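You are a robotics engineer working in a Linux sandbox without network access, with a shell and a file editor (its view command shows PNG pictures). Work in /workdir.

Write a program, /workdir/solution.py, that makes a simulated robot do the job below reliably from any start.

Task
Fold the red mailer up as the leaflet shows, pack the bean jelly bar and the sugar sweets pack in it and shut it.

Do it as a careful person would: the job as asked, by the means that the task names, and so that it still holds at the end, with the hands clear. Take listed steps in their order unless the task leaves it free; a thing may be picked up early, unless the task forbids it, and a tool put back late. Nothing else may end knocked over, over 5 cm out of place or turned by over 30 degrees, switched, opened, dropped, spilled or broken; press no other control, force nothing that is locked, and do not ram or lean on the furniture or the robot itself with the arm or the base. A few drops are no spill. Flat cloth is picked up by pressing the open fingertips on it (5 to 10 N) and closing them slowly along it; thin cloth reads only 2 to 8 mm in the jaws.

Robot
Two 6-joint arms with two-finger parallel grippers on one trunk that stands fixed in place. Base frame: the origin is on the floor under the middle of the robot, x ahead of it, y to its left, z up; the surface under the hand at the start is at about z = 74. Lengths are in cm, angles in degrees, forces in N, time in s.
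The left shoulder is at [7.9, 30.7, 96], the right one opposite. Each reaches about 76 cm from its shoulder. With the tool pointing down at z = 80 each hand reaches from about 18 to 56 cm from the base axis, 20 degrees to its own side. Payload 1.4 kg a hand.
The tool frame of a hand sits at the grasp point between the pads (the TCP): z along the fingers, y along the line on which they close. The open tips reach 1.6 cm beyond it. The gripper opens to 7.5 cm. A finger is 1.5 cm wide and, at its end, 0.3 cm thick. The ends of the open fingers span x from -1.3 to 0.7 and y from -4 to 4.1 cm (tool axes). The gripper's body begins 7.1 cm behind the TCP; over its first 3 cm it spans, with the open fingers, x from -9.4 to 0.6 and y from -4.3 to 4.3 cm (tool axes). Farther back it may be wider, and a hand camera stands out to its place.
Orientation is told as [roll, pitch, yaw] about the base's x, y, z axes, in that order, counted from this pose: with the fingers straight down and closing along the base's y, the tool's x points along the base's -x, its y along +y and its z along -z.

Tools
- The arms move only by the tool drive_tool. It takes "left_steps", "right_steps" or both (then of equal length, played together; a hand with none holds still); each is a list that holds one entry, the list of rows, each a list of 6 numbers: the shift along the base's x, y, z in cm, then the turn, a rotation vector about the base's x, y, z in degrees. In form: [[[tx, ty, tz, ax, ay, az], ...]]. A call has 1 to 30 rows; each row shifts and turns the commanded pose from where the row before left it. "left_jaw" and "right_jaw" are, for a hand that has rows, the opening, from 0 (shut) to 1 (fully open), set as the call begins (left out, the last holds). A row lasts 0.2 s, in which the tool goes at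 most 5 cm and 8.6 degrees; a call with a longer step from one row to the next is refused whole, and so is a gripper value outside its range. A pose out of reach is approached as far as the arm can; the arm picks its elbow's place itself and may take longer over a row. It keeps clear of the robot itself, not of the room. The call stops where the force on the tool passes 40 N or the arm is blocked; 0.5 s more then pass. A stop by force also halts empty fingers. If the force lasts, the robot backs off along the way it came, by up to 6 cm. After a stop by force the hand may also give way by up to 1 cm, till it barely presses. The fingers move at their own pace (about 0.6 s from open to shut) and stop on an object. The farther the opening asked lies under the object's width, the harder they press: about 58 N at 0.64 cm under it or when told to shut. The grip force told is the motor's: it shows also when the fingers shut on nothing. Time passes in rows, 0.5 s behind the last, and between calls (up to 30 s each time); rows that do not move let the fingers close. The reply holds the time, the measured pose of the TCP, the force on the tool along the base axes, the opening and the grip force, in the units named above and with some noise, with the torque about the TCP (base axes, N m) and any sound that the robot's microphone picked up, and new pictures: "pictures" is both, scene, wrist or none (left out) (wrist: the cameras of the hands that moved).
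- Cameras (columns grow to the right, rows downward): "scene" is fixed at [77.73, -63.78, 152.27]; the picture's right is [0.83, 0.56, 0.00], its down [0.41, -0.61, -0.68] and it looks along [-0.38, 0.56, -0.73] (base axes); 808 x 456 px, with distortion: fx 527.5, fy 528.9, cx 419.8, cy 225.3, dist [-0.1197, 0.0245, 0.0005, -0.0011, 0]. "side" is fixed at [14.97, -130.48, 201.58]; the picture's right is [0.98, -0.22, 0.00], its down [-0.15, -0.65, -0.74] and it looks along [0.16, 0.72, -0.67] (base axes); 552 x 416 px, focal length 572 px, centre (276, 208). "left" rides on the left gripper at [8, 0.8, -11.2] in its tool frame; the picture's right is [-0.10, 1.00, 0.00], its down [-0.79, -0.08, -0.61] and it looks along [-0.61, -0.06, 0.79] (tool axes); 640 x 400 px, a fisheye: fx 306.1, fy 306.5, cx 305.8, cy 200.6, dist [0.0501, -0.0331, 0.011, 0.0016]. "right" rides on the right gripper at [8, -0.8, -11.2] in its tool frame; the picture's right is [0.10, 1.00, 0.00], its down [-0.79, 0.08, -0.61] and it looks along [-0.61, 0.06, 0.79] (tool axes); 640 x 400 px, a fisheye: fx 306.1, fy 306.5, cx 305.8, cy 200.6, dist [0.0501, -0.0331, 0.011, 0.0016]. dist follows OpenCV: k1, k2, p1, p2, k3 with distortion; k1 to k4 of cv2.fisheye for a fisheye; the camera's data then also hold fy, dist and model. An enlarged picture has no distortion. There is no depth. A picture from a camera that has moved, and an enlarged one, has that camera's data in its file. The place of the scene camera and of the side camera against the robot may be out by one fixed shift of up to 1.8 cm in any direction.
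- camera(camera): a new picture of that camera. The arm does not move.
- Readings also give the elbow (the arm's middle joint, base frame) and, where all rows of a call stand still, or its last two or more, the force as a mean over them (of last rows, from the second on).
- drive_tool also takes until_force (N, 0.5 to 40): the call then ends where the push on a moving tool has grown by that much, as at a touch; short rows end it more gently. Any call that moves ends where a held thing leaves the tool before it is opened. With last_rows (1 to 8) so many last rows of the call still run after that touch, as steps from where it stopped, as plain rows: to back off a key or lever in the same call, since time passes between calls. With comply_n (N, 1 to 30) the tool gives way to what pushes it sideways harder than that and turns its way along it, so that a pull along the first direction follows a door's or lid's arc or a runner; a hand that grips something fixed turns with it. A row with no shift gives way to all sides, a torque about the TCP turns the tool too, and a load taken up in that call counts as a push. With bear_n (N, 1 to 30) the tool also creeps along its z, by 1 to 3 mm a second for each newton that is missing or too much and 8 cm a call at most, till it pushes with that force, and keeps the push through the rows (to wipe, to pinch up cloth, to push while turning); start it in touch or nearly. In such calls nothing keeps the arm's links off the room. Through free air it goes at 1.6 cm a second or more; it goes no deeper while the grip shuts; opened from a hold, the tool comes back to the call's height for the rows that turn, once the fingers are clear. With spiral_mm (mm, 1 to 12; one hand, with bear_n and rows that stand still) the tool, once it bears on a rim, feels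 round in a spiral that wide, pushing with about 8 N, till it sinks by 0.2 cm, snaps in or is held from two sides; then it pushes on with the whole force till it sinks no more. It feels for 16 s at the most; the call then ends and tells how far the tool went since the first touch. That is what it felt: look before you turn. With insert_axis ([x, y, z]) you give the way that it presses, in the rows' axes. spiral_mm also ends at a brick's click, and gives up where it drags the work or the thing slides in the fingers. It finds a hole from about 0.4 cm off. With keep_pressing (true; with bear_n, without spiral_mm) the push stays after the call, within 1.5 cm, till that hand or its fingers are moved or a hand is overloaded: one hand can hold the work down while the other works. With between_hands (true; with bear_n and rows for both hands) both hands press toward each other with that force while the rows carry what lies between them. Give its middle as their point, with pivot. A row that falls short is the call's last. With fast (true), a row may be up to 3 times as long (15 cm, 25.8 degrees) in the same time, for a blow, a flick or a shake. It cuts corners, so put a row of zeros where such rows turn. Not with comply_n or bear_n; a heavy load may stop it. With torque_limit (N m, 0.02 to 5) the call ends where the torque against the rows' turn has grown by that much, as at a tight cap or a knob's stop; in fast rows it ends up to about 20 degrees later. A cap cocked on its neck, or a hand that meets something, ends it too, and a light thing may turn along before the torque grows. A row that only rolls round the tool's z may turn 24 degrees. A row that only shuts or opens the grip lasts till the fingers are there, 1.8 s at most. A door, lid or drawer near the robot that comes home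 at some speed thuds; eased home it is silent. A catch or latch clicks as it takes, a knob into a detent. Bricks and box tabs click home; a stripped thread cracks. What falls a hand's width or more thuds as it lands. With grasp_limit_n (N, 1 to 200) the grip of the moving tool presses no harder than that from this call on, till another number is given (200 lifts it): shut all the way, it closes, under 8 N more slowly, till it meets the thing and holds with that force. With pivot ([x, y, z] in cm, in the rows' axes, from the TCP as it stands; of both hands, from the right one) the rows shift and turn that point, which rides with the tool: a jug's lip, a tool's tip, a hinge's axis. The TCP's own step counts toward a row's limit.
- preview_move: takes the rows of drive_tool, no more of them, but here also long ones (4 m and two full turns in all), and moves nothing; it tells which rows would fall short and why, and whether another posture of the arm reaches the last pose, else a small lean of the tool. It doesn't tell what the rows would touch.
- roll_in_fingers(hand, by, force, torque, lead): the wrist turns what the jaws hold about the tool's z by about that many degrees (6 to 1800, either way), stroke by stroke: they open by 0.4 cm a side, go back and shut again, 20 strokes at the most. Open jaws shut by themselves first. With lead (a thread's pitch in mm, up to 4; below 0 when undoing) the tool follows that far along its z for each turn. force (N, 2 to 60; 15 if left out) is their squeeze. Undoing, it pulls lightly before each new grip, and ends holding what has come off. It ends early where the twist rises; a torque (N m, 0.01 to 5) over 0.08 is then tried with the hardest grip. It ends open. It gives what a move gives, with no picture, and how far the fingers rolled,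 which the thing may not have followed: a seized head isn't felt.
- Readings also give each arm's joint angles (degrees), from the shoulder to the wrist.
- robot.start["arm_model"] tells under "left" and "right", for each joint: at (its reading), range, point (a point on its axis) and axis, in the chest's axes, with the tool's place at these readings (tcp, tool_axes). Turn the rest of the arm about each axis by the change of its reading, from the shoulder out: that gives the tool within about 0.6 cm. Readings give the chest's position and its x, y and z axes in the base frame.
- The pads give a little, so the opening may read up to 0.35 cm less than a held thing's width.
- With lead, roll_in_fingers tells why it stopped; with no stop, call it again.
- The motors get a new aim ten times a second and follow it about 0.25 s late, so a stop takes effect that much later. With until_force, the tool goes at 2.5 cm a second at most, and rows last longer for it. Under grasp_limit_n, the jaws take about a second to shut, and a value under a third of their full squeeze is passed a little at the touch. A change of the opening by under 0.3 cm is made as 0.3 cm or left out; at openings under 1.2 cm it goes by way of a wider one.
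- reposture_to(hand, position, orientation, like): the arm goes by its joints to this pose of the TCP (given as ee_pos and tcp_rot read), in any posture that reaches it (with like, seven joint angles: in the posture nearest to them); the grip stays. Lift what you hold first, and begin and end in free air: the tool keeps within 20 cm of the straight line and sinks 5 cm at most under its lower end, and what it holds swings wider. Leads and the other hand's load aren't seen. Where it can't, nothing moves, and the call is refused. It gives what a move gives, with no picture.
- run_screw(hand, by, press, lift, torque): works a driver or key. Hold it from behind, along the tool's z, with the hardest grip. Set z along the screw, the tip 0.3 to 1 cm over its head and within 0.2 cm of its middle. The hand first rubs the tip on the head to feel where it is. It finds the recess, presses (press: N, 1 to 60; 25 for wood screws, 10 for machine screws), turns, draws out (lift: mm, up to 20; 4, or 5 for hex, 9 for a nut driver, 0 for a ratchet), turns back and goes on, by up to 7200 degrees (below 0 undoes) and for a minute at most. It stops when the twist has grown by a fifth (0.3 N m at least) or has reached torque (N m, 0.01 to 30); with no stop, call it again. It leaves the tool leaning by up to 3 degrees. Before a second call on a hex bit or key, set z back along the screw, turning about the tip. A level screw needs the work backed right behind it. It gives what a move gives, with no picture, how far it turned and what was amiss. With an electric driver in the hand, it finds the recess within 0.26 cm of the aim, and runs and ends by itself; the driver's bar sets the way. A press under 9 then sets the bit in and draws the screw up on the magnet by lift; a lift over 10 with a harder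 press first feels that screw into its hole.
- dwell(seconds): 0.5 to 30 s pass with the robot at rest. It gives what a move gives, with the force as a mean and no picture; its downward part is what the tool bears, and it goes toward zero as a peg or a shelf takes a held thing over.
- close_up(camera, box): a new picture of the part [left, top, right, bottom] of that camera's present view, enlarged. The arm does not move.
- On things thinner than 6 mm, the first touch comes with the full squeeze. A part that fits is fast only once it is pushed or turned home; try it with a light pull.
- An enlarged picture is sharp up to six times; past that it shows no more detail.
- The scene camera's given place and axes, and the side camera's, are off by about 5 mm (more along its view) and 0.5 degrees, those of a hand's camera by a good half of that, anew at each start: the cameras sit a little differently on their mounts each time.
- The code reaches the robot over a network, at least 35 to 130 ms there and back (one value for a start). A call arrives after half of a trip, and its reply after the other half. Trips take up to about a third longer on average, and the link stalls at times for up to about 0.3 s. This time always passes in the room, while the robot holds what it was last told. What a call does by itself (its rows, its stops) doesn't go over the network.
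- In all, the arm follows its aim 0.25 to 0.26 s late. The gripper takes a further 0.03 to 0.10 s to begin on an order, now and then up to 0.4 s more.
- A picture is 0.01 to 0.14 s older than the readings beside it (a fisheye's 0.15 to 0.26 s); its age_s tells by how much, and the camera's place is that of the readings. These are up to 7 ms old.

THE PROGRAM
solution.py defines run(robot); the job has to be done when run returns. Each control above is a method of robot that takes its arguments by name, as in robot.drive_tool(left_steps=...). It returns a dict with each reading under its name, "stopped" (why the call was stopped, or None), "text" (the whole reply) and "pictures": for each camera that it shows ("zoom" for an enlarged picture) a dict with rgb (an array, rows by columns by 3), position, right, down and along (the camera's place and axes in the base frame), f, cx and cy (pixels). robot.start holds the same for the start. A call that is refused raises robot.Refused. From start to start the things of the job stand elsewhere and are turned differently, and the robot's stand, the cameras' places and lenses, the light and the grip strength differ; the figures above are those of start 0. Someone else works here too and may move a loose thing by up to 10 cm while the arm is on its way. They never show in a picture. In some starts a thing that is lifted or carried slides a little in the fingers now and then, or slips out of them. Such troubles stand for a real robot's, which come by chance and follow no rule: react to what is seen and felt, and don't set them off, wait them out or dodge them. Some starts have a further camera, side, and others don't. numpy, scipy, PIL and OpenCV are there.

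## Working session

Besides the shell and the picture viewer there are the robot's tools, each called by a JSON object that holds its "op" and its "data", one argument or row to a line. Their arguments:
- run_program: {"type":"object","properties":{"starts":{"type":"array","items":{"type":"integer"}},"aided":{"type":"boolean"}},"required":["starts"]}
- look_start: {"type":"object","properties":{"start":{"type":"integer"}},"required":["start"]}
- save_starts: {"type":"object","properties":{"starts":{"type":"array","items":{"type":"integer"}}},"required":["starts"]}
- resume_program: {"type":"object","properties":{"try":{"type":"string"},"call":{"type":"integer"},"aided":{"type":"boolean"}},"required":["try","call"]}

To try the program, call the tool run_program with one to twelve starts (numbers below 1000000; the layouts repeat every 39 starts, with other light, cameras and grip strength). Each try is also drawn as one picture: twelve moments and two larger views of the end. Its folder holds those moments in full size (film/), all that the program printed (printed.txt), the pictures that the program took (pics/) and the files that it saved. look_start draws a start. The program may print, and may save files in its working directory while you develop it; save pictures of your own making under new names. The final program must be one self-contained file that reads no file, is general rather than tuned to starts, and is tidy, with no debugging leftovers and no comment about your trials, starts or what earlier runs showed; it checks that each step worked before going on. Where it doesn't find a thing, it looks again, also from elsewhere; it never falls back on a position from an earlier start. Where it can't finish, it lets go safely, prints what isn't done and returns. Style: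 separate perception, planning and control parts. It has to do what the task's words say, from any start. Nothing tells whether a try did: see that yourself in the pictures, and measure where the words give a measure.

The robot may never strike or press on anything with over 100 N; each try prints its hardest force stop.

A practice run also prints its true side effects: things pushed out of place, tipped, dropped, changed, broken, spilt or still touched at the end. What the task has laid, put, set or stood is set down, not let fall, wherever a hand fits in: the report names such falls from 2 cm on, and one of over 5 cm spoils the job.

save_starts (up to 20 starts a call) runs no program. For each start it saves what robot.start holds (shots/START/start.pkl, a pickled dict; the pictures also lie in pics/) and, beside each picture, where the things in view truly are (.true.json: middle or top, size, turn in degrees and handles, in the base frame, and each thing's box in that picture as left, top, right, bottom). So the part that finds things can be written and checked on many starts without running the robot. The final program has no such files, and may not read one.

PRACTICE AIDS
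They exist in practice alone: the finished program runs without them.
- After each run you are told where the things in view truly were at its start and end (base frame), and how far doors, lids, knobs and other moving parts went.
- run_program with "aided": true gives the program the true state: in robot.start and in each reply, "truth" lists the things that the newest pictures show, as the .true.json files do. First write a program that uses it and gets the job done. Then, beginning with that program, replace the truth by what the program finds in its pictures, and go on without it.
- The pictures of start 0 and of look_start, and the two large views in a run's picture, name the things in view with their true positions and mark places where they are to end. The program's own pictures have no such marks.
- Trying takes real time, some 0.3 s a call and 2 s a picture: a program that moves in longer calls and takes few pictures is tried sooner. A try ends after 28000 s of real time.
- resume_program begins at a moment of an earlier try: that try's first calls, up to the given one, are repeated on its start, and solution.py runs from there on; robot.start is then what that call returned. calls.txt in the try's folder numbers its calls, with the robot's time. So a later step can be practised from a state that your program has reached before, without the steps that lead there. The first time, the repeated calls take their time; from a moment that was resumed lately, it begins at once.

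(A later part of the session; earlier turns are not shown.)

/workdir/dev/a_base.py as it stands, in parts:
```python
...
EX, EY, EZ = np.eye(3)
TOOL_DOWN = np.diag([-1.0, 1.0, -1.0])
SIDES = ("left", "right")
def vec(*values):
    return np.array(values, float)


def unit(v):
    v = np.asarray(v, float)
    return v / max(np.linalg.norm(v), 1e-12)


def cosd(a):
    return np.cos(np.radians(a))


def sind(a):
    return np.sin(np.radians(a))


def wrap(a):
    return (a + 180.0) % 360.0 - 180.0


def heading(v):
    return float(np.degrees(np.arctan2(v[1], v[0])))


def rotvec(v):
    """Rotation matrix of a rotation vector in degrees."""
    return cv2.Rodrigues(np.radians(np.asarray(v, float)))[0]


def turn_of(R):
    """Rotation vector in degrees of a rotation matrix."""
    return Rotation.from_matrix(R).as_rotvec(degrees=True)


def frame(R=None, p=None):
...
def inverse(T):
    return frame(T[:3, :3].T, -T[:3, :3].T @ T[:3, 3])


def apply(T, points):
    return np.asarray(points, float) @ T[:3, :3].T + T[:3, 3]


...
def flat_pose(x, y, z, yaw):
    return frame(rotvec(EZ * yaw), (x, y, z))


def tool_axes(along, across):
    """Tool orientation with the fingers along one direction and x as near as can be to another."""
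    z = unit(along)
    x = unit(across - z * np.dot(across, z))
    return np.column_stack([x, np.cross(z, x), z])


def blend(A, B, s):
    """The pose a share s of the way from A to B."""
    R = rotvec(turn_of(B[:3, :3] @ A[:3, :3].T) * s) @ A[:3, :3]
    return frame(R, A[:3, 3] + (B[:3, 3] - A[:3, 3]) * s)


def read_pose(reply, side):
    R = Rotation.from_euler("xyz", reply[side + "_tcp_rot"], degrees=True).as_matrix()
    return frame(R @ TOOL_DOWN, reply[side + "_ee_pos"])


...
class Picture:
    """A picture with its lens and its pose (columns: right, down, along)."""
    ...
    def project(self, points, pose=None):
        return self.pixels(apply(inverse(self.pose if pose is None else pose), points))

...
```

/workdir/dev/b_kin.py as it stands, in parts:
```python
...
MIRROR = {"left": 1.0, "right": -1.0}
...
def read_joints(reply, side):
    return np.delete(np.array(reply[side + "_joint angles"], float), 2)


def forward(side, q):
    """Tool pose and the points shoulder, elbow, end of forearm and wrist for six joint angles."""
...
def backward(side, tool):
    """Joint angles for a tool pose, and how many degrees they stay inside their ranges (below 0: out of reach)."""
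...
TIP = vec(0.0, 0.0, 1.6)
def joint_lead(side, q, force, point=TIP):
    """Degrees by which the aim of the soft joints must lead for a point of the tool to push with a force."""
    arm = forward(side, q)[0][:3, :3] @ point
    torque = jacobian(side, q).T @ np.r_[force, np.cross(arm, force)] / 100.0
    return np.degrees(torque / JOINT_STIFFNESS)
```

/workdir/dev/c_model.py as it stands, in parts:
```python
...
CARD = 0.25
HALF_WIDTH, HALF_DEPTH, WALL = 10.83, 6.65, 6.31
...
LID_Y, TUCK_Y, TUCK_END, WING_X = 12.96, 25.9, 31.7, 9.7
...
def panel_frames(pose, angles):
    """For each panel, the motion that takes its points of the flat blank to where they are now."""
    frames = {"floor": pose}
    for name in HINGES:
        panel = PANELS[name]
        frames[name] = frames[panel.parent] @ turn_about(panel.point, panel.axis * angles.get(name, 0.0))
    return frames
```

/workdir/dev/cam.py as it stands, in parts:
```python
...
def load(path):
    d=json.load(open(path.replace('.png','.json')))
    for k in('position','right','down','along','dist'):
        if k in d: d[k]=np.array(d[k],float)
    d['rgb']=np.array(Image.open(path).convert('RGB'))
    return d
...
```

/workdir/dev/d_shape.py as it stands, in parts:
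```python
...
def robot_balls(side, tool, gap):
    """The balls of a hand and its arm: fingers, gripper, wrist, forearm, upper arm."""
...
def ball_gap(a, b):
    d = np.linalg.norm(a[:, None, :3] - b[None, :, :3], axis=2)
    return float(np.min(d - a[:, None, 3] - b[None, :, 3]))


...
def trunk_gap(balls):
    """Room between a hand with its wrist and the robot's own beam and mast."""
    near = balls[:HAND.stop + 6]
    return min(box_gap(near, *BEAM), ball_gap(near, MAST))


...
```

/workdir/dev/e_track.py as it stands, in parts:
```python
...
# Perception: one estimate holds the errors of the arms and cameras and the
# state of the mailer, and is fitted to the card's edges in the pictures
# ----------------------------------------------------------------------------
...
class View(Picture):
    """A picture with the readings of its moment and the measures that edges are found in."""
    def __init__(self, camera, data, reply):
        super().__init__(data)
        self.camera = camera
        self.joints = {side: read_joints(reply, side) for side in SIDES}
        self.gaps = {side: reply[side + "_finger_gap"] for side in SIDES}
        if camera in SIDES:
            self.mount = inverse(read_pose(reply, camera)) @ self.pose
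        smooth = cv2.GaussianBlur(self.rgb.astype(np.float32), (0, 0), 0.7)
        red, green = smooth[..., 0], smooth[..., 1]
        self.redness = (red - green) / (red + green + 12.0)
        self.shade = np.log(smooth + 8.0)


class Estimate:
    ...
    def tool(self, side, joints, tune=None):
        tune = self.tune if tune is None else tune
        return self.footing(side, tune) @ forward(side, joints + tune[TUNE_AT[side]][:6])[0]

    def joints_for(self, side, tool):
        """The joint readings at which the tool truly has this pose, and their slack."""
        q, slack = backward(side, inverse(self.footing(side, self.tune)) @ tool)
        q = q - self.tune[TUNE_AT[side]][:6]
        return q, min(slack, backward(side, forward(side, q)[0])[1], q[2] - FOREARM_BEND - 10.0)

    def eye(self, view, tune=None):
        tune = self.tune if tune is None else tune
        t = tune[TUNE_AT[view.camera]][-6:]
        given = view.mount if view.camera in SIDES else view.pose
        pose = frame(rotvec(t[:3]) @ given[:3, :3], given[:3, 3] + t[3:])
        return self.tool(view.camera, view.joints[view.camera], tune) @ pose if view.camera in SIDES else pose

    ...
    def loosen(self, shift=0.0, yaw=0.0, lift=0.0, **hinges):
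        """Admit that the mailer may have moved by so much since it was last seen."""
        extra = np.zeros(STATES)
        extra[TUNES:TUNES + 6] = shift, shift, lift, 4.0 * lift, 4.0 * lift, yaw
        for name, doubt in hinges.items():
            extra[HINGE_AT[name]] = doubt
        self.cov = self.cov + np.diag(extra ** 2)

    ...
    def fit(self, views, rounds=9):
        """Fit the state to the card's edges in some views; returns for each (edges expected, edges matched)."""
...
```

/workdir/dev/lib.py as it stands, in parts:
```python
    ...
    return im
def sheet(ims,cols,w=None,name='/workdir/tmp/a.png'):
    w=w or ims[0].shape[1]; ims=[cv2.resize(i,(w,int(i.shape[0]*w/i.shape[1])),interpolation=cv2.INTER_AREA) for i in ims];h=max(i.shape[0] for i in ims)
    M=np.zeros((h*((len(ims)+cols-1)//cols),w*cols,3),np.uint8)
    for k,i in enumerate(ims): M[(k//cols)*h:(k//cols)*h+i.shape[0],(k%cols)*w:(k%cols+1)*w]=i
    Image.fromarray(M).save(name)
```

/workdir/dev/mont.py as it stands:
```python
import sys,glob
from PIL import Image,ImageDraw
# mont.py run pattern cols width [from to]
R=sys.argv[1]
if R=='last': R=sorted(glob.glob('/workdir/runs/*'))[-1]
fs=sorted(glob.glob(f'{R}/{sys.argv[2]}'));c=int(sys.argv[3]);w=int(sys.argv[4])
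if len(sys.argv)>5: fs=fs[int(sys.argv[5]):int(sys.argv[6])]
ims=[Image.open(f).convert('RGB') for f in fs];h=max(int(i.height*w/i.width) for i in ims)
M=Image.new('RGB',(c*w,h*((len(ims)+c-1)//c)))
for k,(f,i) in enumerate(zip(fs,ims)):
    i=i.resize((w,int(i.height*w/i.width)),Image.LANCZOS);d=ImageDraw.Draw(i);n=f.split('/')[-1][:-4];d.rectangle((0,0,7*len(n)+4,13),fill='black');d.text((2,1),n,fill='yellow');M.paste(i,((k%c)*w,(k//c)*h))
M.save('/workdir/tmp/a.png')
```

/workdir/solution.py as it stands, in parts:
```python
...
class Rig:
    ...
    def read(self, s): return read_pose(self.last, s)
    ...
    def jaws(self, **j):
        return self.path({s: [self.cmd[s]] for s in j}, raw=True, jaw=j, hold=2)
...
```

```bash
cd /workdir/dev; sed -i 's/^SHAKE = .*/SHAKE = np.r_[[0.2] * 3, [0.1] * 3]/' e_track.py; cat > g_hands.py <<'E'


# ----------------------------------------------------------------------------
# Control: moves to true poses, with a lead for the force to push with and for the joints' friction
# ----------------------------------------------------------------------------
JOINT_FRICTION = vec(0.2, 0.65, 0.3, 0.35, 0.35, 0.3)
OPENING = 7.5


class Goal:
    """A true pose of the tool, and the force that a point of the tool is to push with there."""

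    def __init__(self, pose, force=(0.0, 0.0, 0.0), point=TIP):
        self.pose, self.force, self.point = pose, np.asarray(force, float), point

    def shifted(self, shift, force=(0.0, 0.0, 0.0)):
        return Goal(frame(None, shift) @ self.pose, force, self.point)


def touching(axes, place, point=TIP, force=(0.0, 0.0, 0.0)):
    """The goal that brings a point of the tool to a place."""
    return Goal(frame(axes, place - axes @ point), force, point)


class Hands:
    def __init__(self, robot, estimate):
        self.robot, self.estimate, self.reply = robot, estimate, robot.start
        self.sent, self.rest, self.lead, self.slip = {}, {}, {}, {}
        self.clicks = 0
        for side in SIDES:
            self.anchor(side)

    def anchor(self, side):
        self.sent[side] = read_pose(self.reply, side)
        self.rest[side] = backward(side, self.sent[side])[0]
        self.lead[side], self.slip[side] = np.zeros(6), np.zeros(6)

    def joints(self, side):
        return backward(side, read_pose(self.reply, side))[0]

    def pose(self, side):
        return self.estimate.tool(side, self.joints(side))

    def aim(self, side):
        return self.estimate.tool(side, self.rest[side])

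    def gap(self, side):
        return self.reply[side + "_finger_gap"]

    def balls(self, side):
        return robot_balls(side, self.pose(side), self.gap(side))

    def pushing(self, side, point=TIP):
        """The force that a point of the tool pushes with, reckoned from how far the joints trail their aim."""
        q = self.joints(side)
        trail = backward(side, self.sent[side])[0] - q - self.slip[side]
        per_newton = np.column_stack([joint_lead(side, q, axis, point) for axis in np.eye(3)])
        return np.linalg.lstsq(per_newton / JOINT_FRICTION[:, None], trail / JOINT_FRICTION, rcond=None)[0]

    def move(self, routes, step=1.0, jaws=None, by_joints=False, hold=0, **options):
        """Move each hand through its goals, all in step; returns why it was stopped, or None."""
        routes = {side: route if isinstance(route, list) else [route] for side, route in routes.items()}
        states = {side: [(self.rest[side], self.lead[side], self.slip[side])] for side in routes}
        for leg in zip(*routes.values()):
            ways = {side: self.way(side, states[side][-1], goal, by_joints) for side, goal in zip(routes, leg)}
            count = max(self.rows_needed(side, way, step) for side, way in ways.items())
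            for side, way in ways.items():
                for k in range(count):
                    q, lead = way((k + 1) / count)
                    before, _, slip = states[side][-1]
                    states[side].append((q, lead, np.clip(slip + 2.0 * (q - before), -JOINT_FRICTION, JOINT_FRICTION)))
        return self.send({side: rows[1:] + rows[-1:] * hold for side, rows in states.items()}, jaws or {}, options)

    def way(self, side, state, goal, by_joints):
        q0, lead0, _ = state
        q1 = self.estimate.joints_for(side, goal.pose)[0]
        lead1 = joint_lead(side, q1, goal.force, goal.point)
        start = self.estimate.tool(side, q0)

        def at(s):
            q = q0 + (q1 - q0) * s if by_joints else self.estimate.joints_for(side, blend(start, goal.pose, s))[0]
            return q, lead0 + (lead1 - lead0) * s
        return at

    @staticmethod
    def rows_needed(side, way, step):
        poses = [forward(side, sum(way(s)))[0] for s in np.linspace(0, 1, 7)]
        rows = np.array([row_between(a, b) for a, b in zip(poses, poses[1:])])
        turn = min(6.5, 4.0 * step)
        need = max(np.linalg.norm(rows[:, :3], axis=1).max() / step, np.linalg.norm(rows[:, 3:], axis=1).max() / turn)
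        return max(1, int(np.ceil(6 * need - 0.01)))

    def send(self, states, jaws, options):
        poses = {side: [forward(side, sum(state))[0] for state in rows] for side, rows in states.items()}
        total = len(next(iter(states.values())))
        for begin in range(0, total, 30):
            end = min(begin + 30, total)
            call = dict(options)
            for side in states:
                chain = [self.sent[side]] + poses[side][begin:end]
                call[side + "_steps"] = [[row_between(a, b).tolist() for a, b in zip(chain, chain[1:])]]
                if side in jaws:
                    call[side + "_jaw"] = float(np.clip(jaws[side] / OPENING, 0.0, 1.0))
                self.sent[side] = chain[-1]
                self.rest[side], self.lead[side], self.slip[side] = states[side][end - 1]
            self.reply = self.robot.drive_tool(**call)
            self.clicks += "click" in self.reply["text"]
            if self.reply["stopped"]:
                for side in states:
                    self.anchor(side)
                return self.reply["stopped"]
        return None

    def wait(self, sides, rows=2, jaws=None, **options):
        states = {side: [(self.rest[side], self.lead[side], self.slip[side])] * rows for side in sides}
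        return self.send(states, jaws or {}, options)

    def grip(self, side, opening, force=200):
        return self.wait([side], 3, {side: opening}, grasp_limit_n=force)

    def settle(self, *sides):
        """Take out what friction has left of the way, for hands that are in free air."""
        for _ in range(2):
            off = [side for side in sides
                   if np.linalg.norm(apply(self.pose(side), TIP) - apply(self.aim(side), TIP)) > 0.15]
            if not off:
                return
            for side in off:
                self.slip[side] = self.slip[side] + np.clip(self.rest[side] - self.joints(side), -1.0, 1.0)
            self.wait(off)


def row_between(a, b):
    return np.r_[b[:3, 3] - a[:3, 3], turn_of(b[:3, :3] @ a[:3, :3].T)]
E
cat > t_dev.py <<'E'


# dev-only helpers
import pickle
LOG = open('log.txt', 'a')
def log(*a):
    def f(x):
        if isinstance(x, np.ndarray): return np.round(x, 2).tolist()
        if isinstance(x, (float, np.floating)): return round(float(x), 2)
        if isinstance(x, dict): return ' '.join(f'{k}={f(v)}' for k, v in x.items())
        if isinstance(x, (list, tuple)): return [f(v) for v in x]
        return x
    print(*[f(x) for x in a], file=LOG, flush=True)
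TRUE_NAMES = {'inner wall': 'inner', 'front ear': 'front_ear', 'back ear': 'back_ear', 'wall top': 'rim', 'outer wall': 'outer', 'front wall': 'front', 'back wall': 'back', 'lid': 'lid', 'lid wing': 'wing', 'tuck flap': 'tuck'}
class Spy:
    """wraps the robot: counts calls, notes truth and stops"""
    def __init__(self, robot):
        self.r = robot; self.start = robot.start; self.Refused = robot.Refused; self.n = 0; self.T = {}; self.fresh = {}; self.note(robot.start); self.last = robot.start; self.meta = []
    def note(self, r):
        for t in r.get('truth', []) or []: self.T[t['name']] = t; self.fresh[t['name']] = self.n
    def __getattr__(self, name):
        def call(**kw):
            r = getattr(self.r, name)(**kw); self.n += 1; self.note(r)
            if 'left_ee_pos' in r: self.last = r
            if r.get('stopped'): log(f'  [{self.n}] stopped:', r['stopped'][:110])
            for line in r.get('text', '').split('\n'):
                if any(w in line for w in ('sound', 'click', 'thud', 'crack')): log(f'  [{self.n}]', line[:140])
            for k, p in (r.get('pictures') or {}).items():
                self.meta.append(dict(n=self.n, key=k, camera=kw.get('camera', k), data={a: b for a, b in p.items() if a != 'rgb'}, reply={a: b for a, b in self.last.items() if a not in ('pictures', 'text', 'truth')}, truth=dict(self.T), fresh=dict(self.fresh)))
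                pickle.dump(self.meta, open('meta.pkl', 'wb'))
            return r
        return call
    def angles(self):
        return true_angles(self.T)
    def state(self, tag=''):
        if 'red mailer' not in self.T: return
        m = self.T['red mailer']
        log(f"[{self.n}] {tag}:", m['centre'], m['yaw'], 'tilt', m['tilt'], {k: v for k, v in self.angles().items() if abs(v) > 0.9})
def true_angles(T):
    out = {}
    for n, t in T.items():
        if 'now' in t and n.startswith('red mailer'):
            w = n.split()[2:]; tag = {'left': 'L', 'right': 'R'}.get(w[0], ''); w = ' '.join(w[1:] if tag else w)
            out[TRUE_NAMES[w] + tag] = t['now']
    return out
def true_pose(T):
    m = T['red mailer']; yaw = m['yaw']
    for n, sign in (('red mailer front wall', -1), ('red mailer back wall', 1)):
        if n in T and abs(wrap(heading(sign * vec(*T[n]['axis'])) - yaw)) < 1: yaw = heading(sign * vec(*T[n]['axis']))
    return flat_pose(*m['centre'][:2], 74.0, yaw)

def facing(yaw=0, lean=0, lean_dir=0):
    return rotvec(-lean * vec(-sind(lean_dir), cosd(lean_dir), 0)) @ rotvec(EZ * yaw) @ TOOL_DOWN

class Dev:
    def __init__(self, robot):
        self.robot = Spy(robot); self.est = Estimate(); self.hands = Hands(self.robot, self.est)
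        self.est.pose = true_pose(self.robot.T); self.est.loosen(.05, .5)
        self.fixed = {c: Picture(p) for c, p in robot.start['pictures'].items() if c in ('scene', 'side')}
        self.est.fit([View(c, robot.start['pictures'][c], robot.start) for c in self.fixed])
    def view(self, c):
        return View(c, self.robot.camera(camera=c)['pictures'][c], self.hands.reply)
    def zoom(self, local, size, cam='scene'):
        pic = self.fixed[cam]; centre = apply(self.est.pose, local)
        u = pic.project(centre); w = size * pic.focal[0] / np.linalg.norm(pic.pose[:3, 3] - centre); h = w * pic.height / pic.width
        b = [max(0, u[0] - w / 2), max(0, u[1] - h / 2), min(pic.width, u[0] + w / 2), min(pic.height, u[1] + h / 2)]
        return View(cam, self.robot.close_up(camera=cam, box=[int(v) for v in b])['pictures']['zoom'], self.hands.reply)
    def rep(self, tag, cam='scene', local=(0, 3, 5), size=62):
        self.zoom(local, size, cam); self.robot.state(tag)
    def sync(self):
        self.est.pose = true_pose(self.robot.T); self.est.angles.update(self.robot.angles())
    def park(self, *sides):
        self.hands.move({s: Goal(frame(facing(-35 * MIRROR[s]), vec(27, 37 * MIRROR[s], 97))) for s in sides}, step=4, by_joints=True)
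    def calibrate(self):
        self.park(*SIDES)
        for s in SIDES:
            m = MIRROR[s]
            for p, yaw, lean, ld in (((28, 14, 90), -30, 0, 0), ((35, 8, 87), -100, 20, -90), ((42, 10, 88), -75, 35, -10), ((38, 2, 86), 20, 30, -60), ((30, 5, 85), 30, 10, 60), ((30, 20, 86), -40, 25, -120)):
                G = frame(facing(yaw * m, lean, ld * m), vec(p[0], p[1] * m, p[2]))
                assert self.est.joints_for(s, G)[1] > 0, (s, p)
                self.hands.move({s: Goal(G)}, step=4, by_joints=True, hold=2)
                v = self.view(s); a = self.hands.pose(s); n = self.est.fit([v])
                log(' cal', s, n, (self.hands.pose(s) - a)[:3, 3], (self.hands.pose(s) - self.hands.aim(s))[:3, 3])
            self.park(s)
    def check(self, tag, routes, gaps, skip=()):
        out = {}
        for s, route in routes.items():
            o = [x for x in SIDES if x != s][0]; route = route if isinstance(route, list) else [route]
            B = [robot_balls(s, g.pose, gaps[s]) for g in route]
            out[s] = [min(self.est.joints_for(s, g.pose)[1] for g in route), min(ball_gap(b, self.hands.balls(o)) for b in B), min(trunk_gap(b) for b in B)]
        log(' check', tag, '(slack, other, trunk)', out)
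E
cat > mk.sh <<'E'
#!/bin/bash
cd /workdir/dev; cat a_base.py b_kin.py c_model.py d_shape.py e_track.py g_hands.py t_dev.py "$@" > ../solution.py; python3 -m py_compile ../solution.py
E
cat > x1.py <<'E'
def run(robot):
    d = Dev(robot); h = d.hands; est = d.est
    d.calibrate()
    def axes(): return est.pose, est.pose[:3, 0], est.pose[:3, 1]
    def press(s, G, F=22):
        h.move({s: G.shifted([0, 0, 8])}, step=4, by_joints=True, jaws={s: 7.5})
        h.move({s: G.shifted([0, 0, .7])}, step=2, hold=1); h.settle(s)
        h.move({s: [G, G.shifted([0, 0, 0], -F * EZ)]}, step=.8, hold=1)
        log('pressed', apply(inverse(est.pose), apply(h.pose(s), TIP)), h.pushing(s) @ est.pose[:3, :3])
    M, X, Y = axes(); Mi = inverse(M)
    H = touching(tool_axes(unit(-EZ - 0.5 * X), -X), apply(M, [5, 0.8, CARD]))
    H = touching(tool_axes(unit(-EZ - 0.5 * X), X), apply(M, [5, 0.8, CARD]))
    d.check('hold', {'right': H}, {'right': 7.5})
    press('right', H)
    s = 'left'
    def Rof(lean): return tool_axes(-cosd(lean) * EZ + sind(lean) * Y, -X)
    R0 = Rof(8)
    if est.joints_for(s, touching(R0, apply(M, [-5, -13, 0])).pose)[1] < 5:
        def Rof(lean): return tool_axes(-cosd(lean) * EZ + sind(lean) * Y, X)
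    loc = vec(0, -np.sign(Rof(0)[:, 1] @ Y) * 3.75, 1.6)
    def at(y, z, n=0, f=0, lean=8): return touching(Rof(lean), apply(M, [-6, y, z]), loc, n * Y + f * EZ)
    def arc(a, r, n, f, lean=8): return at(-HALF_DEPTH - r * cosd(a), r * sind(a), n, f, lean)
    d.check('lift', {s: [at(-14, 0), arc(60, 6.3, 0, 0), arc(110, 5, 0, 0, 30)]}, {s: 7.5})
    h.move({s: at(-14.5, 8)}, step=4, by_joints=True, jaws={s: 7.5})
    for N in (8, 11, 14, 17):
        h.move({s: at(-14.2, .5)}, step=2, hold=1); h.settle(s)
        Hn = H.shifted([0, 0, 0], -22 * EZ - (N - 5) * Y); H0 = H.shifted([0, 0, 0], -22 * EZ)
        h.move({s: [at(-14.2, 0, 0, -6), at(-12.96, 0, 2, -6), at(-12.96, 0, N, -7)], 'right': [H0, H0, Hn]}, step=.5, hold=1)
        log('push', N, apply(Mi, apply(h.pose(s), loc)), h.pushing(s, loc) @ M[:3, :3])
        def lift(a): return max(0, (44 * min(a, 21) / 21 - N * 6.3 * sind(a)) / (6.3 * cosd(a)))
        h.move({s: [arc(a, 6.3, N, lift(a) + 1) for a in (0, 6, 12, 18)], 'right': [Hn] * 4}, step=.5, hold=2)
        d.rep(f'lift {N}'); log('   ', apply(Mi, apply(h.pose(s), loc)), h.pushing(s, loc) @ M[:3, :3])
        if d.robot.angles()['front'] > 10: break
        h.move({s: [at(-14.5, 2.5)], 'right': [H0]}, step=1)
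        d.rep('free'); d.sync(); M, X, Y = axes(); Mi = inverse(M)
    else: return
    def nn(a): return min(N, 7 / sind(a))
    A = (26, 34, 42, 50, 60, 70)
    h.move({s: [arc(a, 6.3, nn(a), 1) for a in A], 'right': [H.shifted([0, 0, 0], -22 * EZ - (nn(a) - 5) * Y) for a in A]}, step=.5, hold=2); d.rep('70')
    h.move({s: [at(-11.5, 5.2), at(-12.5, 3.5)], 'right': [H0, H0]}, step=1, hold=2); d.rep('free')
    for top in (90, 110):
        h.move({s: [arc(a, 4.6, 7 * sind(a), 5 * cosd(a), max(8, a - 85)) for a in range(70, top + 1, 10)]}, step=.6, hold=2); d.rep(f'to {top}')
        log('   ', apply(Mi, apply(h.pose(s), loc)), h.pushing(s, loc) @ M[:3, :3])
        h.move({s: [at(-9.5, 4.3)]}, step=1, hold=2); d.rep('free')
    robot.dwell(seconds=30); d.rep('later'); d.view(s); d.view('right')
    h.move({s: [at(-9.5, 12)], 'right': [H.shifted([0, 0, 12])]}, step=2); d.park(*SIDES); d.rep('parked'); d.sync(); M, X, Y = axes(); Mi = inverse(M)
    H = touching(tool_axes(unit(-EZ + 0.35 * X), -X), apply(M, [-3, 1.5, CARD]))
    if est.joints_for('left', H.pose)[1] < 5: H = touching(tool_axes(unit(-EZ + 0.35 * X), X), apply(M, [-3, 1.5, CARD]))
    d.check('hold', {'left': H}, {'left': 7.5})
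    press('left', H, 20)
    s = 'right'
    def Rof(lean): return tool_axes(-cosd(lean) * EZ - sind(lean) * Y, X)
    loc = vec(0, np.sign(Rof(0)[:, 1] @ Y) * 3.75, 1.6)
    def at(y, z, n=0, f=0, lean=6): return touching(Rof(lean), apply(M, [5.5, y, z]), loc, -n * Y + f * EZ)
    def tipof(a):
        F = panel_frames(np.eye(4), dict(back=a, lid=.8 * min(a, 21), tuck=.3 * min(a, 21))); return apply(F['tuck'], [0, TUCK_END, 0])[1:]
    route = [at(*tipof(a), min(4, 55 / max(tipof(a)[1], 1) + 1), 1) for a in (0, 2, 5, 9, 14, 21, 28, 35, 42, 50, 58)]
    d.check('lid', {s: route}, {s: 7.5})
    h.move({s: at(33, 8)}, step=4, by_joints=True, jaws={s: 7.5})
    h.move({s: at(33, .5)}, step=2, hold=1); h.settle(s)
    h.move({s: [at(33, 0, 0, -6), at(TUCK_END, 0, 2, -6), at(TUCK_END, 0, 6, -5)]}, step=.5, hold=1)
    log('push', apply(Mi, apply(h.pose(s), loc)), h.pushing(s, loc) @ M[:3, :3])
    h.move({s: route[:5]}, step=.6, hold=2); d.rep('lid 14', local=(0, 10, 5))
    h.move({s: route[5:]}, step=.8, hold=2); d.rep('lid 58', local=(0, 10, 8)); d.view(s); d.view('left')
E
./mk.sh x1.py; cat > ../tmp/dry.py <<'E'
# dry run of solution.py against a fake robot that follows its commands (catches crashes, shows the checks)
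import sys,os,pickle,glob,json
os.chdir('/workdir/tmp'); open('log.txt','w').close()
exec(compile(open('/workdir/solution.py').read(),'solution','exec'))
class Fake:
    class Refused(Exception): pass
    def __init__(s,n):
        s.start=pickle.load(open(f'/workdir/shots/{n}/start.pkl','rb'));T={}
        for f in glob.glob(f'/workdir/shots/{n}/pics/*.true.json'):
            for t in json.load(open(f))['things']: T[t['name']]=t
        s.start['truth']=list(T.values());s.P={x:read_pose(s.start,x) for x in SIDES};s.g={x:7.5 for x in SIDES}
    def reply(s,**k):
        r=dict(stopped=None,text='',t=0,**k)
        for x in SIDES:
            r[x+'_ee_pos']=s.P[x][:3,3];r[x+'_tcp_rot']=Rotation.from_matrix(s.P[x][:3,:3]@TOOL_DOWN.T).as_euler('xyz',degrees=True)
            r[x+'_joint angles']=np.insert(backward(x,s.P[x])[0],2,0);r[x+'_finger_gap']=s.g[x]
        return r
    def drive_tool(s,**k):
        for x in SIDES:
            for row in k.get(x+'_steps',[[]])[0]:
                assert np.linalg.norm(row[:3])<5 and np.linalg.norm(row[3:])<8.6,row
                s.P[x]=frame(rotvec(row[3:])@s.P[x][:3,:3],s.P[x][:3,3]+row[:3])
            if x+'_jaw' in k: s.g[x]=7.5*k[x+'_jaw']
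        return s.reply()
    def dwell(s,**k): return s.reply()
    def pic(s,c):
        p=dict(s.start['pictures'][c]);p['rgb']=p['rgb']*0
        if c in SIDES:
            C=s.P[c]@inverse(read_pose(s.start,c))@Picture(p).pose;p.update(right=C[:3,0],down=C[:3,1],along=C[:3,2],position=C[:3,3])
        return p
    def camera(s,camera): return s.reply(pictures={camera:s.pic(camera)})
    def close_up(s,camera,box): return s.reply(pictures={'zoom':s.pic(camera)})
if len(sys.argv)>2: exec(sys.argv[2])
run(Fake(int(sys.argv[1])))
E
python3 ../tmp/dry.py 28 "true_angles=lambda T:dict(front=11)"; grep -E "check|stopp" ../tmp/log.txt
```

```text
 check hold (slack, other, trunk) right=[55.92, 22.72, 7.45]
 check lift (slack, other, trunk) left=[19.01, 1.03, 8.05]
 check hold (slack, other, trunk) left=[17.14, 30.94, 17.18]
 check lid (slack, other, trunk) right=[-17.69, 6.26, 24.73]
```

```bash
cd /workdir/dev; sed -i 's/def Rof(lean): return tool_axes(-cosd(lean) \* EZ - sind(lean) \* Y, X)/def Rof(lean): return tool_axes(-cosd(lean) * EZ - sind(lean) * Y - 0.2 * X, -X)/; s/apply(M, \[5, 0.8, CARD\])/apply(M, [6.5, 0.8, CARD])/; s/apply(M, \[-6, y, z\])/apply(M, [-7, y, z])/; s/apply(M, \[5.5, y, z\])/apply(M, [6, y, z])/' x1.py; ./mk.sh x1.py;  python3 ../tmp/dry.py 28 "true_angles=lambda T:dict(front=11)"; grep -E "check|stopp" ../tmp/log.txt
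```

```text
 check hold (slack, other, trunk) right=[51.82, 23.7, 6.41]
 check lift (slack, other, trunk) left=[16.8, 3.15, 8.74]
 check hold (slack, other, trunk) left=[17.14, 30.94, 17.18]
 check lid (slack, other, trunk) right=[-47.97, 8.03, 20.94]
```

```bash
cd /workdir; cat > tmp/t5.py <<'E'
exec(open('/workdir/dev/lib.py').read()); exec(open('/workdir/dev/g_hands.py').read())
M=flat_pose(34.8,5.5,74,-134);X,Y=M[:3,0],M[:3,1]
def tipof(a):
    F = panel_frames(np.eye(4), dict(back=a, lid=.8 * min(a, 21), tuck=.3 * min(a, 21))); return apply(F['tuck'], [0, TUCK_END, 0])[1:]
for sg in(1,-1):
  for t in(0,-.2,.2):
    R=tool_axes(-cosd(6)*EZ-sind(6)*Y+t*X,sg*X);loc=vec(0,np.sign(R[:,1]@Y)*3.75,1.6)
    print(sg,t,[round(backward('right',touching(R,apply(M,[6,*tipof(a)]),loc).pose)[1]) for a in(0,9,21,35,50,58)],backward('right',touching(R,apply(M,[6,*tipof(58)]),loc).pose)[0])
print([tipof(a) for a in(0,9,21,35,50,58)])
E
python3 tmp/t5.py
```

```text
1 0 [9, 6, 0, -7, -12, -13] [ 34.88  48.85  31.   101.31  84.11 -11.18]
1 -0.2 [30, 27, 22, 16, 11, 10] [ 33.82  30.13  61.83  78.15  81.86 -10.88]
1 0.2 [-12, -13, -19, -24, -28, -29] [ 35.83  61.23  13.76 117.22  86.2  -11.18]
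-1 0 [-25, -26, -31, -36, -43, -48] [ 32.19  20.68  76.49  84.27  84.17 166.11]
-1 -0.2 [-24, -25, -29, -35, -43, -48] [ 30.95   9.46  93.74  67.32  81.38 166.26]
-1 0.2 [-28, -29, -33, -37, -44, -48] [ 33.37  34.32  55.38 102.67  86.72 166.42]
[array([31.7,  0. ]), array([30.84,  6.48]), array([27.02, 14.26]), array([22.99, 18.77]), array([17.61, 22.37]), array([14.41, 23.67])]
```

```bash
cd /workdir/dev; sed -i 's/- 0.2 \* X, -X)/- 0.25 * X, X)/' x1.py; ./mk.sh x1.py;  python3 ../tmp/dry.py 28 "true_angles=lambda T:dict(front=11)"; grep -E "check|stopp" ../tmp/log.txt
```

```text
 check hold (slack, other, trunk) right=[51.82, 23.7, 6.41]
 check lift (slack, other, trunk) left=[16.8, 3.15, 8.74]
 check hold (slack, other, trunk) left=[17.14, 30.94, 17.18]
 check lid (slack, other, trunk) right=[14.24, 7.73, 24.33]
```

{"op": "run_program", "data": {
  "starts": [28],
  "aided": true
}}

```text
start 28: the program ran to its end; ended at 121 s after 63 calls; force stops 4, the hardest at 58 N; side effects: none; picture: runs/017_start28/film.png
truly, at the start (base frame, cm): red mailer middle [34.8, 5.5, 74.1], turned -134.0 degrees; bean jelly bar middle [45.0, 32.3, 74.9], turned 157.0 degrees; red mailer inside top [35.1, 5.2, 74.3], turned -134.0 degrees; sugar sweets pack middle [54.5, -30.6, 74.9], turned 11.0 degrees; red mailer right back ear middle [32.4, -10.9, 74.1], turned to 0.0 degrees (shut 90.0, open 0.0); red mailer right outer wall middle [25.1, -4.6, 74.1], turned to 0.0 degrees (shut 90.0, open 0.0); red mailer right wall top middle [22.7, -7.1, 74.1], turned to 0.0 degrees (shut 90.0, open 0.0); red mailer right inner wall middle [20.3, -9.6, 74.1], turned to 0.0 degrees (shut 90.0, open 0.0); red mailer right lid wing middle [40.6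, -16.8, 74.1], turned to 0.0 degrees (shut 90.0, open 0.0); red mailer back wall middle [41.9, -1.3, 74.1], turned to -0.0 degrees (shut 90.0, open 0.0); red mailer lid middle [48.8, -8.0, 74.1], turned to 0.0 degrees (shut 90.0, open 0.0); red mailer right front ear middle [18.5, 2.5, 74.1], turned to -0.0 degrees (shut 90.0, open 0.0); red mailer front wall middle [27.8, 12.3, 74.1], turned to 0.0 degrees (shut 90.0, open 0.0); red mailer left front ear middle [37.2, 21.9, 74.1], turned to -0.0 degrees (shut 90.0, open 0.0); red mailer left outer wall middle [44.5, 15.6, 74.1], turned to 0.0 degrees (shut 90.0, open 0.0); red mailer tuck flap middle [55.5, -14.4, 74.1], turned to -0.0 degrees (shut 90.0, open 0.0)
truly, at the end (base frame, cm): red mailer middle [38.2, 1.2, 74.1], turned -147.0 degrees; bean jelly bar middle [45.0, 32.3, 74.9], turned 157.0 degrees; red mailer inside top [38.4, 0.9, 74.3], turned -147.0 degrees; sugar sweets pack middle [54.6, -30.8, 74.9], turned 13.0 degrees; red mailer right outer wall middle [26.5, -6.5, 74.2], turned to 0.0 degrees (shut 90.0, open 0.0); red mailer right front ear middle [21.6, 1.9, 74.2], turned to 0.0 degrees (shut 90.0, open 0.0); red mailer front wall middle [32.9, 9.4, 74.2], turned to 0.3 degrees (shut 90.0, open 0.0); red mailer left front ear middle [44.2, 16.7, 74.2], turned to -0.0 degrees (shut 90.0, open 0.0); red mailer right wall top middle [23.6, -8.4, 74.2], turned to 0.0 degrees (shut 90.0, open 0.0); red mailer right inner wall middle [20.8, -10.3, 74.2], turned to 0.0 degrees (shut 90.0, open 0.0); red mailer right back ear middle [32.3, -14.3, 74.2], turned to 0.0 degrees (shut 90.0, open 0.0); red mailer back wall middle [43.6, -7.0, 74.2], turned to 0.0 degrees (shut 90.0, open 0.0); red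 mailer left outer wall middle [49.9, 8.9, 74.2], turned to 0.0 degrees (shut 90.0, open 0.0); red mailer left wall top middle [52.8, 10.8, 74.2], turned to 0.0 degrees (shut 90.0, open 0.0); red mailer left inner wall middle [55.7, 12.7, 74.2], turned to 0.0 degrees (shut 90.0, open 0.0); red mailer right lid wing middle [38.9, -21.8, 74.2], turned to 0.0 degrees (shut 90.0, open 0.0)
truly, parts that move: red mailer right back ear turns from 90 (shut) to 0 (open) degrees: 0 at the start, 0 to 0 on the way, 0 at the end; red mailer right outer wall turns from 90 (shut) to 0 (open) degrees: 0 at the start, 0 to 0 on the way, 0 at the end; red mailer right wall top turns from 90 (shut) to 0 (open) degrees: 0 at the start, 0 to 0 on the way, 0 at the end; red mailer right inner wall turns from 90 (shut) to 0 (open) degrees: 0 at the start, 0 to 0 on the way, 0 at the end; red mailer right lid wing turns from 90 (shut) to 0 (open) degrees: 0 at the start, 0 to 0 on the way, 0 at the end; red mailer back wall turns from 90 (shut) to 0 (open) degrees: -0 at the start, -0 to -0 on the way, 0 at the end; red mailer lid turns from 90 (shut) to 0 (open) degrees: 0 at the start, 0 to 0 on the way, -0 at the end; red mailer right front ear turns from 90 (shut) to 0 (open) degrees: -0 at the start, -0 to -0 on the way, 0 at the end
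```

```bash
cd /workdir; cat $(ls -d runs/* | tail -1)/log.txt | cut -c1-200
```

```text
 cal left [[178, 159]] [0.19, 1.17, 0.28] [-0.23, -0.22, -0.07]
 cal left [[197, 182]] [0.39, -0.13, -0.1] [0.16, -0.12, 0.09]
 cal left [[145, 133]] [-0.03, -0.02, -0.21] [-0.02, -0.13, -0.05]
 cal left [[181, 171]] [-0.22, -0.12, -0.01] [0.0, 0.1, -0.25]
 cal left [[169, 163]] [0.08, 0.0, 0.01] [-0.08, 0.24, -0.02]
 cal left [[185, 168]] [-0.03, -0.21, -0.1] [-0.12, 0.17, 0.05]
 cal right [[240, 212]] [0.2, 0.08, -0.38] [-0.11, -0.02, -0.18]
 cal right [[193, 176]] [-0.35, 0.18, 0.04] [0.06, -0.08, -0.19]
 cal right [[180, 167]] [0.1, -0.23, 0.03] [-0.08, -0.07, -0.0]
 cal right [[189, 176]] [-0.06, -0.01, -0.07] [-0.02, -0.02, -0.21]
 cal right [[161, 150]] [0.01, -0.09, 0.02] [-0.06, -0.13, -0.09]
 cal right [[227, 200]] [0.0, 0.1, -0.08] [-0.07, 0.01, 0.09]
 check hold (slack, other, trunk) right=[51.85, 23.45, 6.41]
pressed [7.29, 0.73, -0.1] [-0.03, 0.17, -21.37]
 check lift (slack, other, trunk) left=[17.71, 1.07, 8.73]
push 8 [-6.84, -12.35, -0.08] [-0.41, 7.38, -7.22]
[39] lift 8: [35.4, 4.9, 74.1] -137.0 tilt 0 
    [-8.38, -4.28, 5.24] [-0.5, 2.15, -4.13]
[41] free: [35.4, 4.9, 74.1] -137.0 tilt 0 
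  [44] stopped: stopped in row 2 (left hand): the force on the tool passed its limit at 40 N (the readings are from after the 
  [45] stopped: stopped in row 12 (left hand): the force on the tool passed its limit at 40 N (the readings are from after the
push 11 [-5.52, -10.37, 2.0] [0.0, 0.0, 0.0]
[47] lift 11: [35.7, 4.0, 74.1] -139.0 tilt 0 
    [-6.56, -8.94, 2.46] [0.75, -0.56, 28.35]
[49] free: [35.7, 3.9, 74.1] -139.0 tilt 0 
  [50] stopped: stopped in row 2 (left hand): the force on the tool passed its limit at 58 N (the readings are from after the 
push 14 [-7.81, -3.15, 2.86] [-0.32, 5.29, -4.89]
[54] lift 14: [36.3, 3.8, 74.1] -143.0 tilt 0 
    [-8.65, -3.89, 3.95] [4.32, 0.62, 8.18]
[56] free: [36.2, 4.2, 74.2] -143.0 tilt 0 
  [57] stopped: stopped in row 3 (left hand): the force on the tool passed its limit at 41 N (the readings are from after the 
push 17 [-8.18, 0.69, 4.03] [1.27, -1.59, 4.41]
[61] lift 17: [38.2, 1.4, 74.2] -147.0 tilt 0 
    [-9.28, 2.62, 8.35] [3.41, -7.21, 9.19]
[63] free: [38.2, 1.2, 74.1] -147.0 tilt 0 
```

```bash
cd /workdir; python3 dev/mont.py last 'pics/*zoom.png' 3 500 0 6; grep -n "" runs/017_start28/calls.txt | sed -n '36,46p' | cut -c1-260
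```

```text
36:36 61.3 s drive_tool
37:37 66.7 s drive_tool
38:38 69.7 s drive_tool
39:39 69.8 s close_up
40:40 72.6 s drive_tool
41:41 72.6 s close_up
42:42 73.8 s drive_tool
43:43 74.8 s drive_tool
44:44 75.7 s drive_tool
45:45 78.5 s drive_tool
46:46 82.5 s drive_tool
```

View /workdir/tmp/a.png

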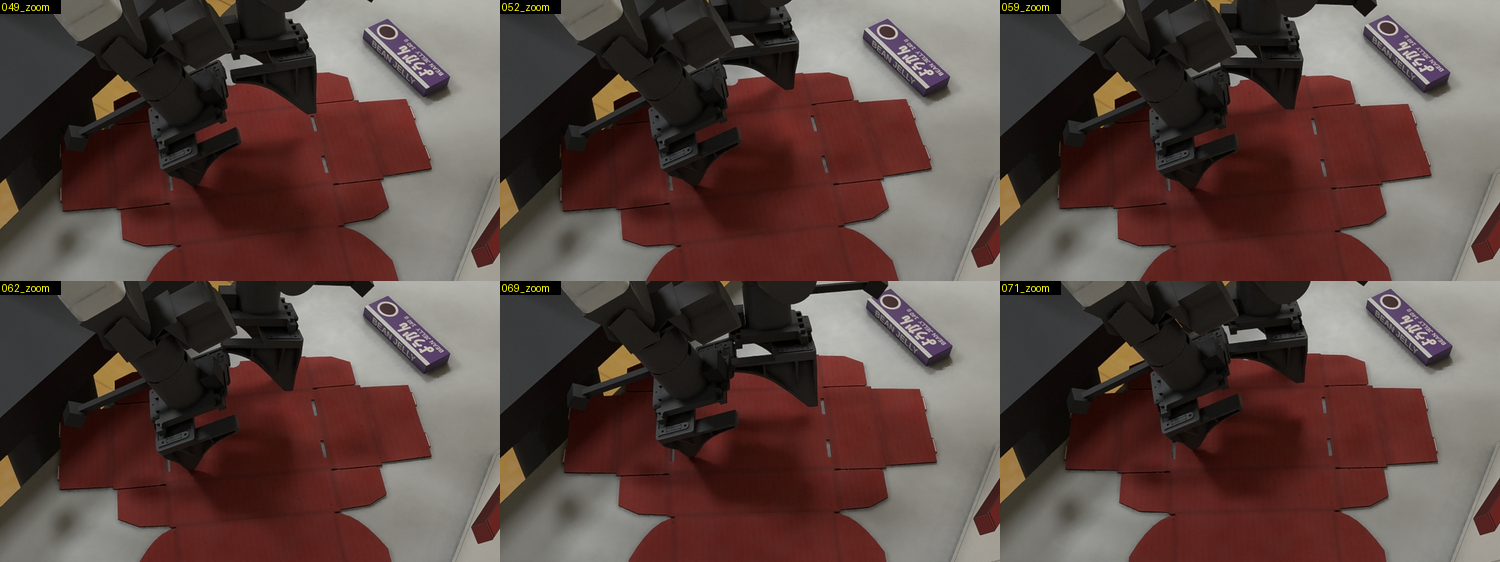

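```bash
cd /workdir; ls; ls dev; wc -l dev/*.py; cat dev/mk.sh
```

```text
__pycache__
dev
pics
runs
shots
solution.py
start0
tmp
a_base.py
b_kin.py
c_model.py
cam.py
d_shape.py
e1.py
e10.py
e2.py
e3.py
e4.py
e5.py
e6.py
e7.py
e8.py
e9.py
e_track.py
g_hands.py
lib.py
mk.sh
mont.py
t_dev.py
t_flat.py
t_motion.py
x1.py
  151 dev/a_base.py
   81 dev/b_kin.py
   67 dev/c_model.py
   22 dev/cam.py
   99 dev/d_shape.py
   19 dev/e1.py
   31 dev/e10.py
   22 dev/e2.py
   32 dev/e3.py
   28 dev/e4.py
   26 dev/e5.py
   14 dev/e6.py
   30 dev/e7.py
   32 dev/e8.py
   28 dev/e9.py
  232 dev/e_track.py
  134 dev/g_hands.py
   22 dev/lib.py
   12 dev/mont.py
   91 dev/t_dev.py
   59 dev/t_flat.py
  110 dev/t_motion.py
   64 dev/x1.py
 1406 total
#!/bin/bash
cd /workdir/dev; cat a_base.py b_kin.py c_model.py d_shape.py e_track.py g_hands.py t_dev.py "$@" > ../solution.py; python3 -m py_compile ../solution.py
```

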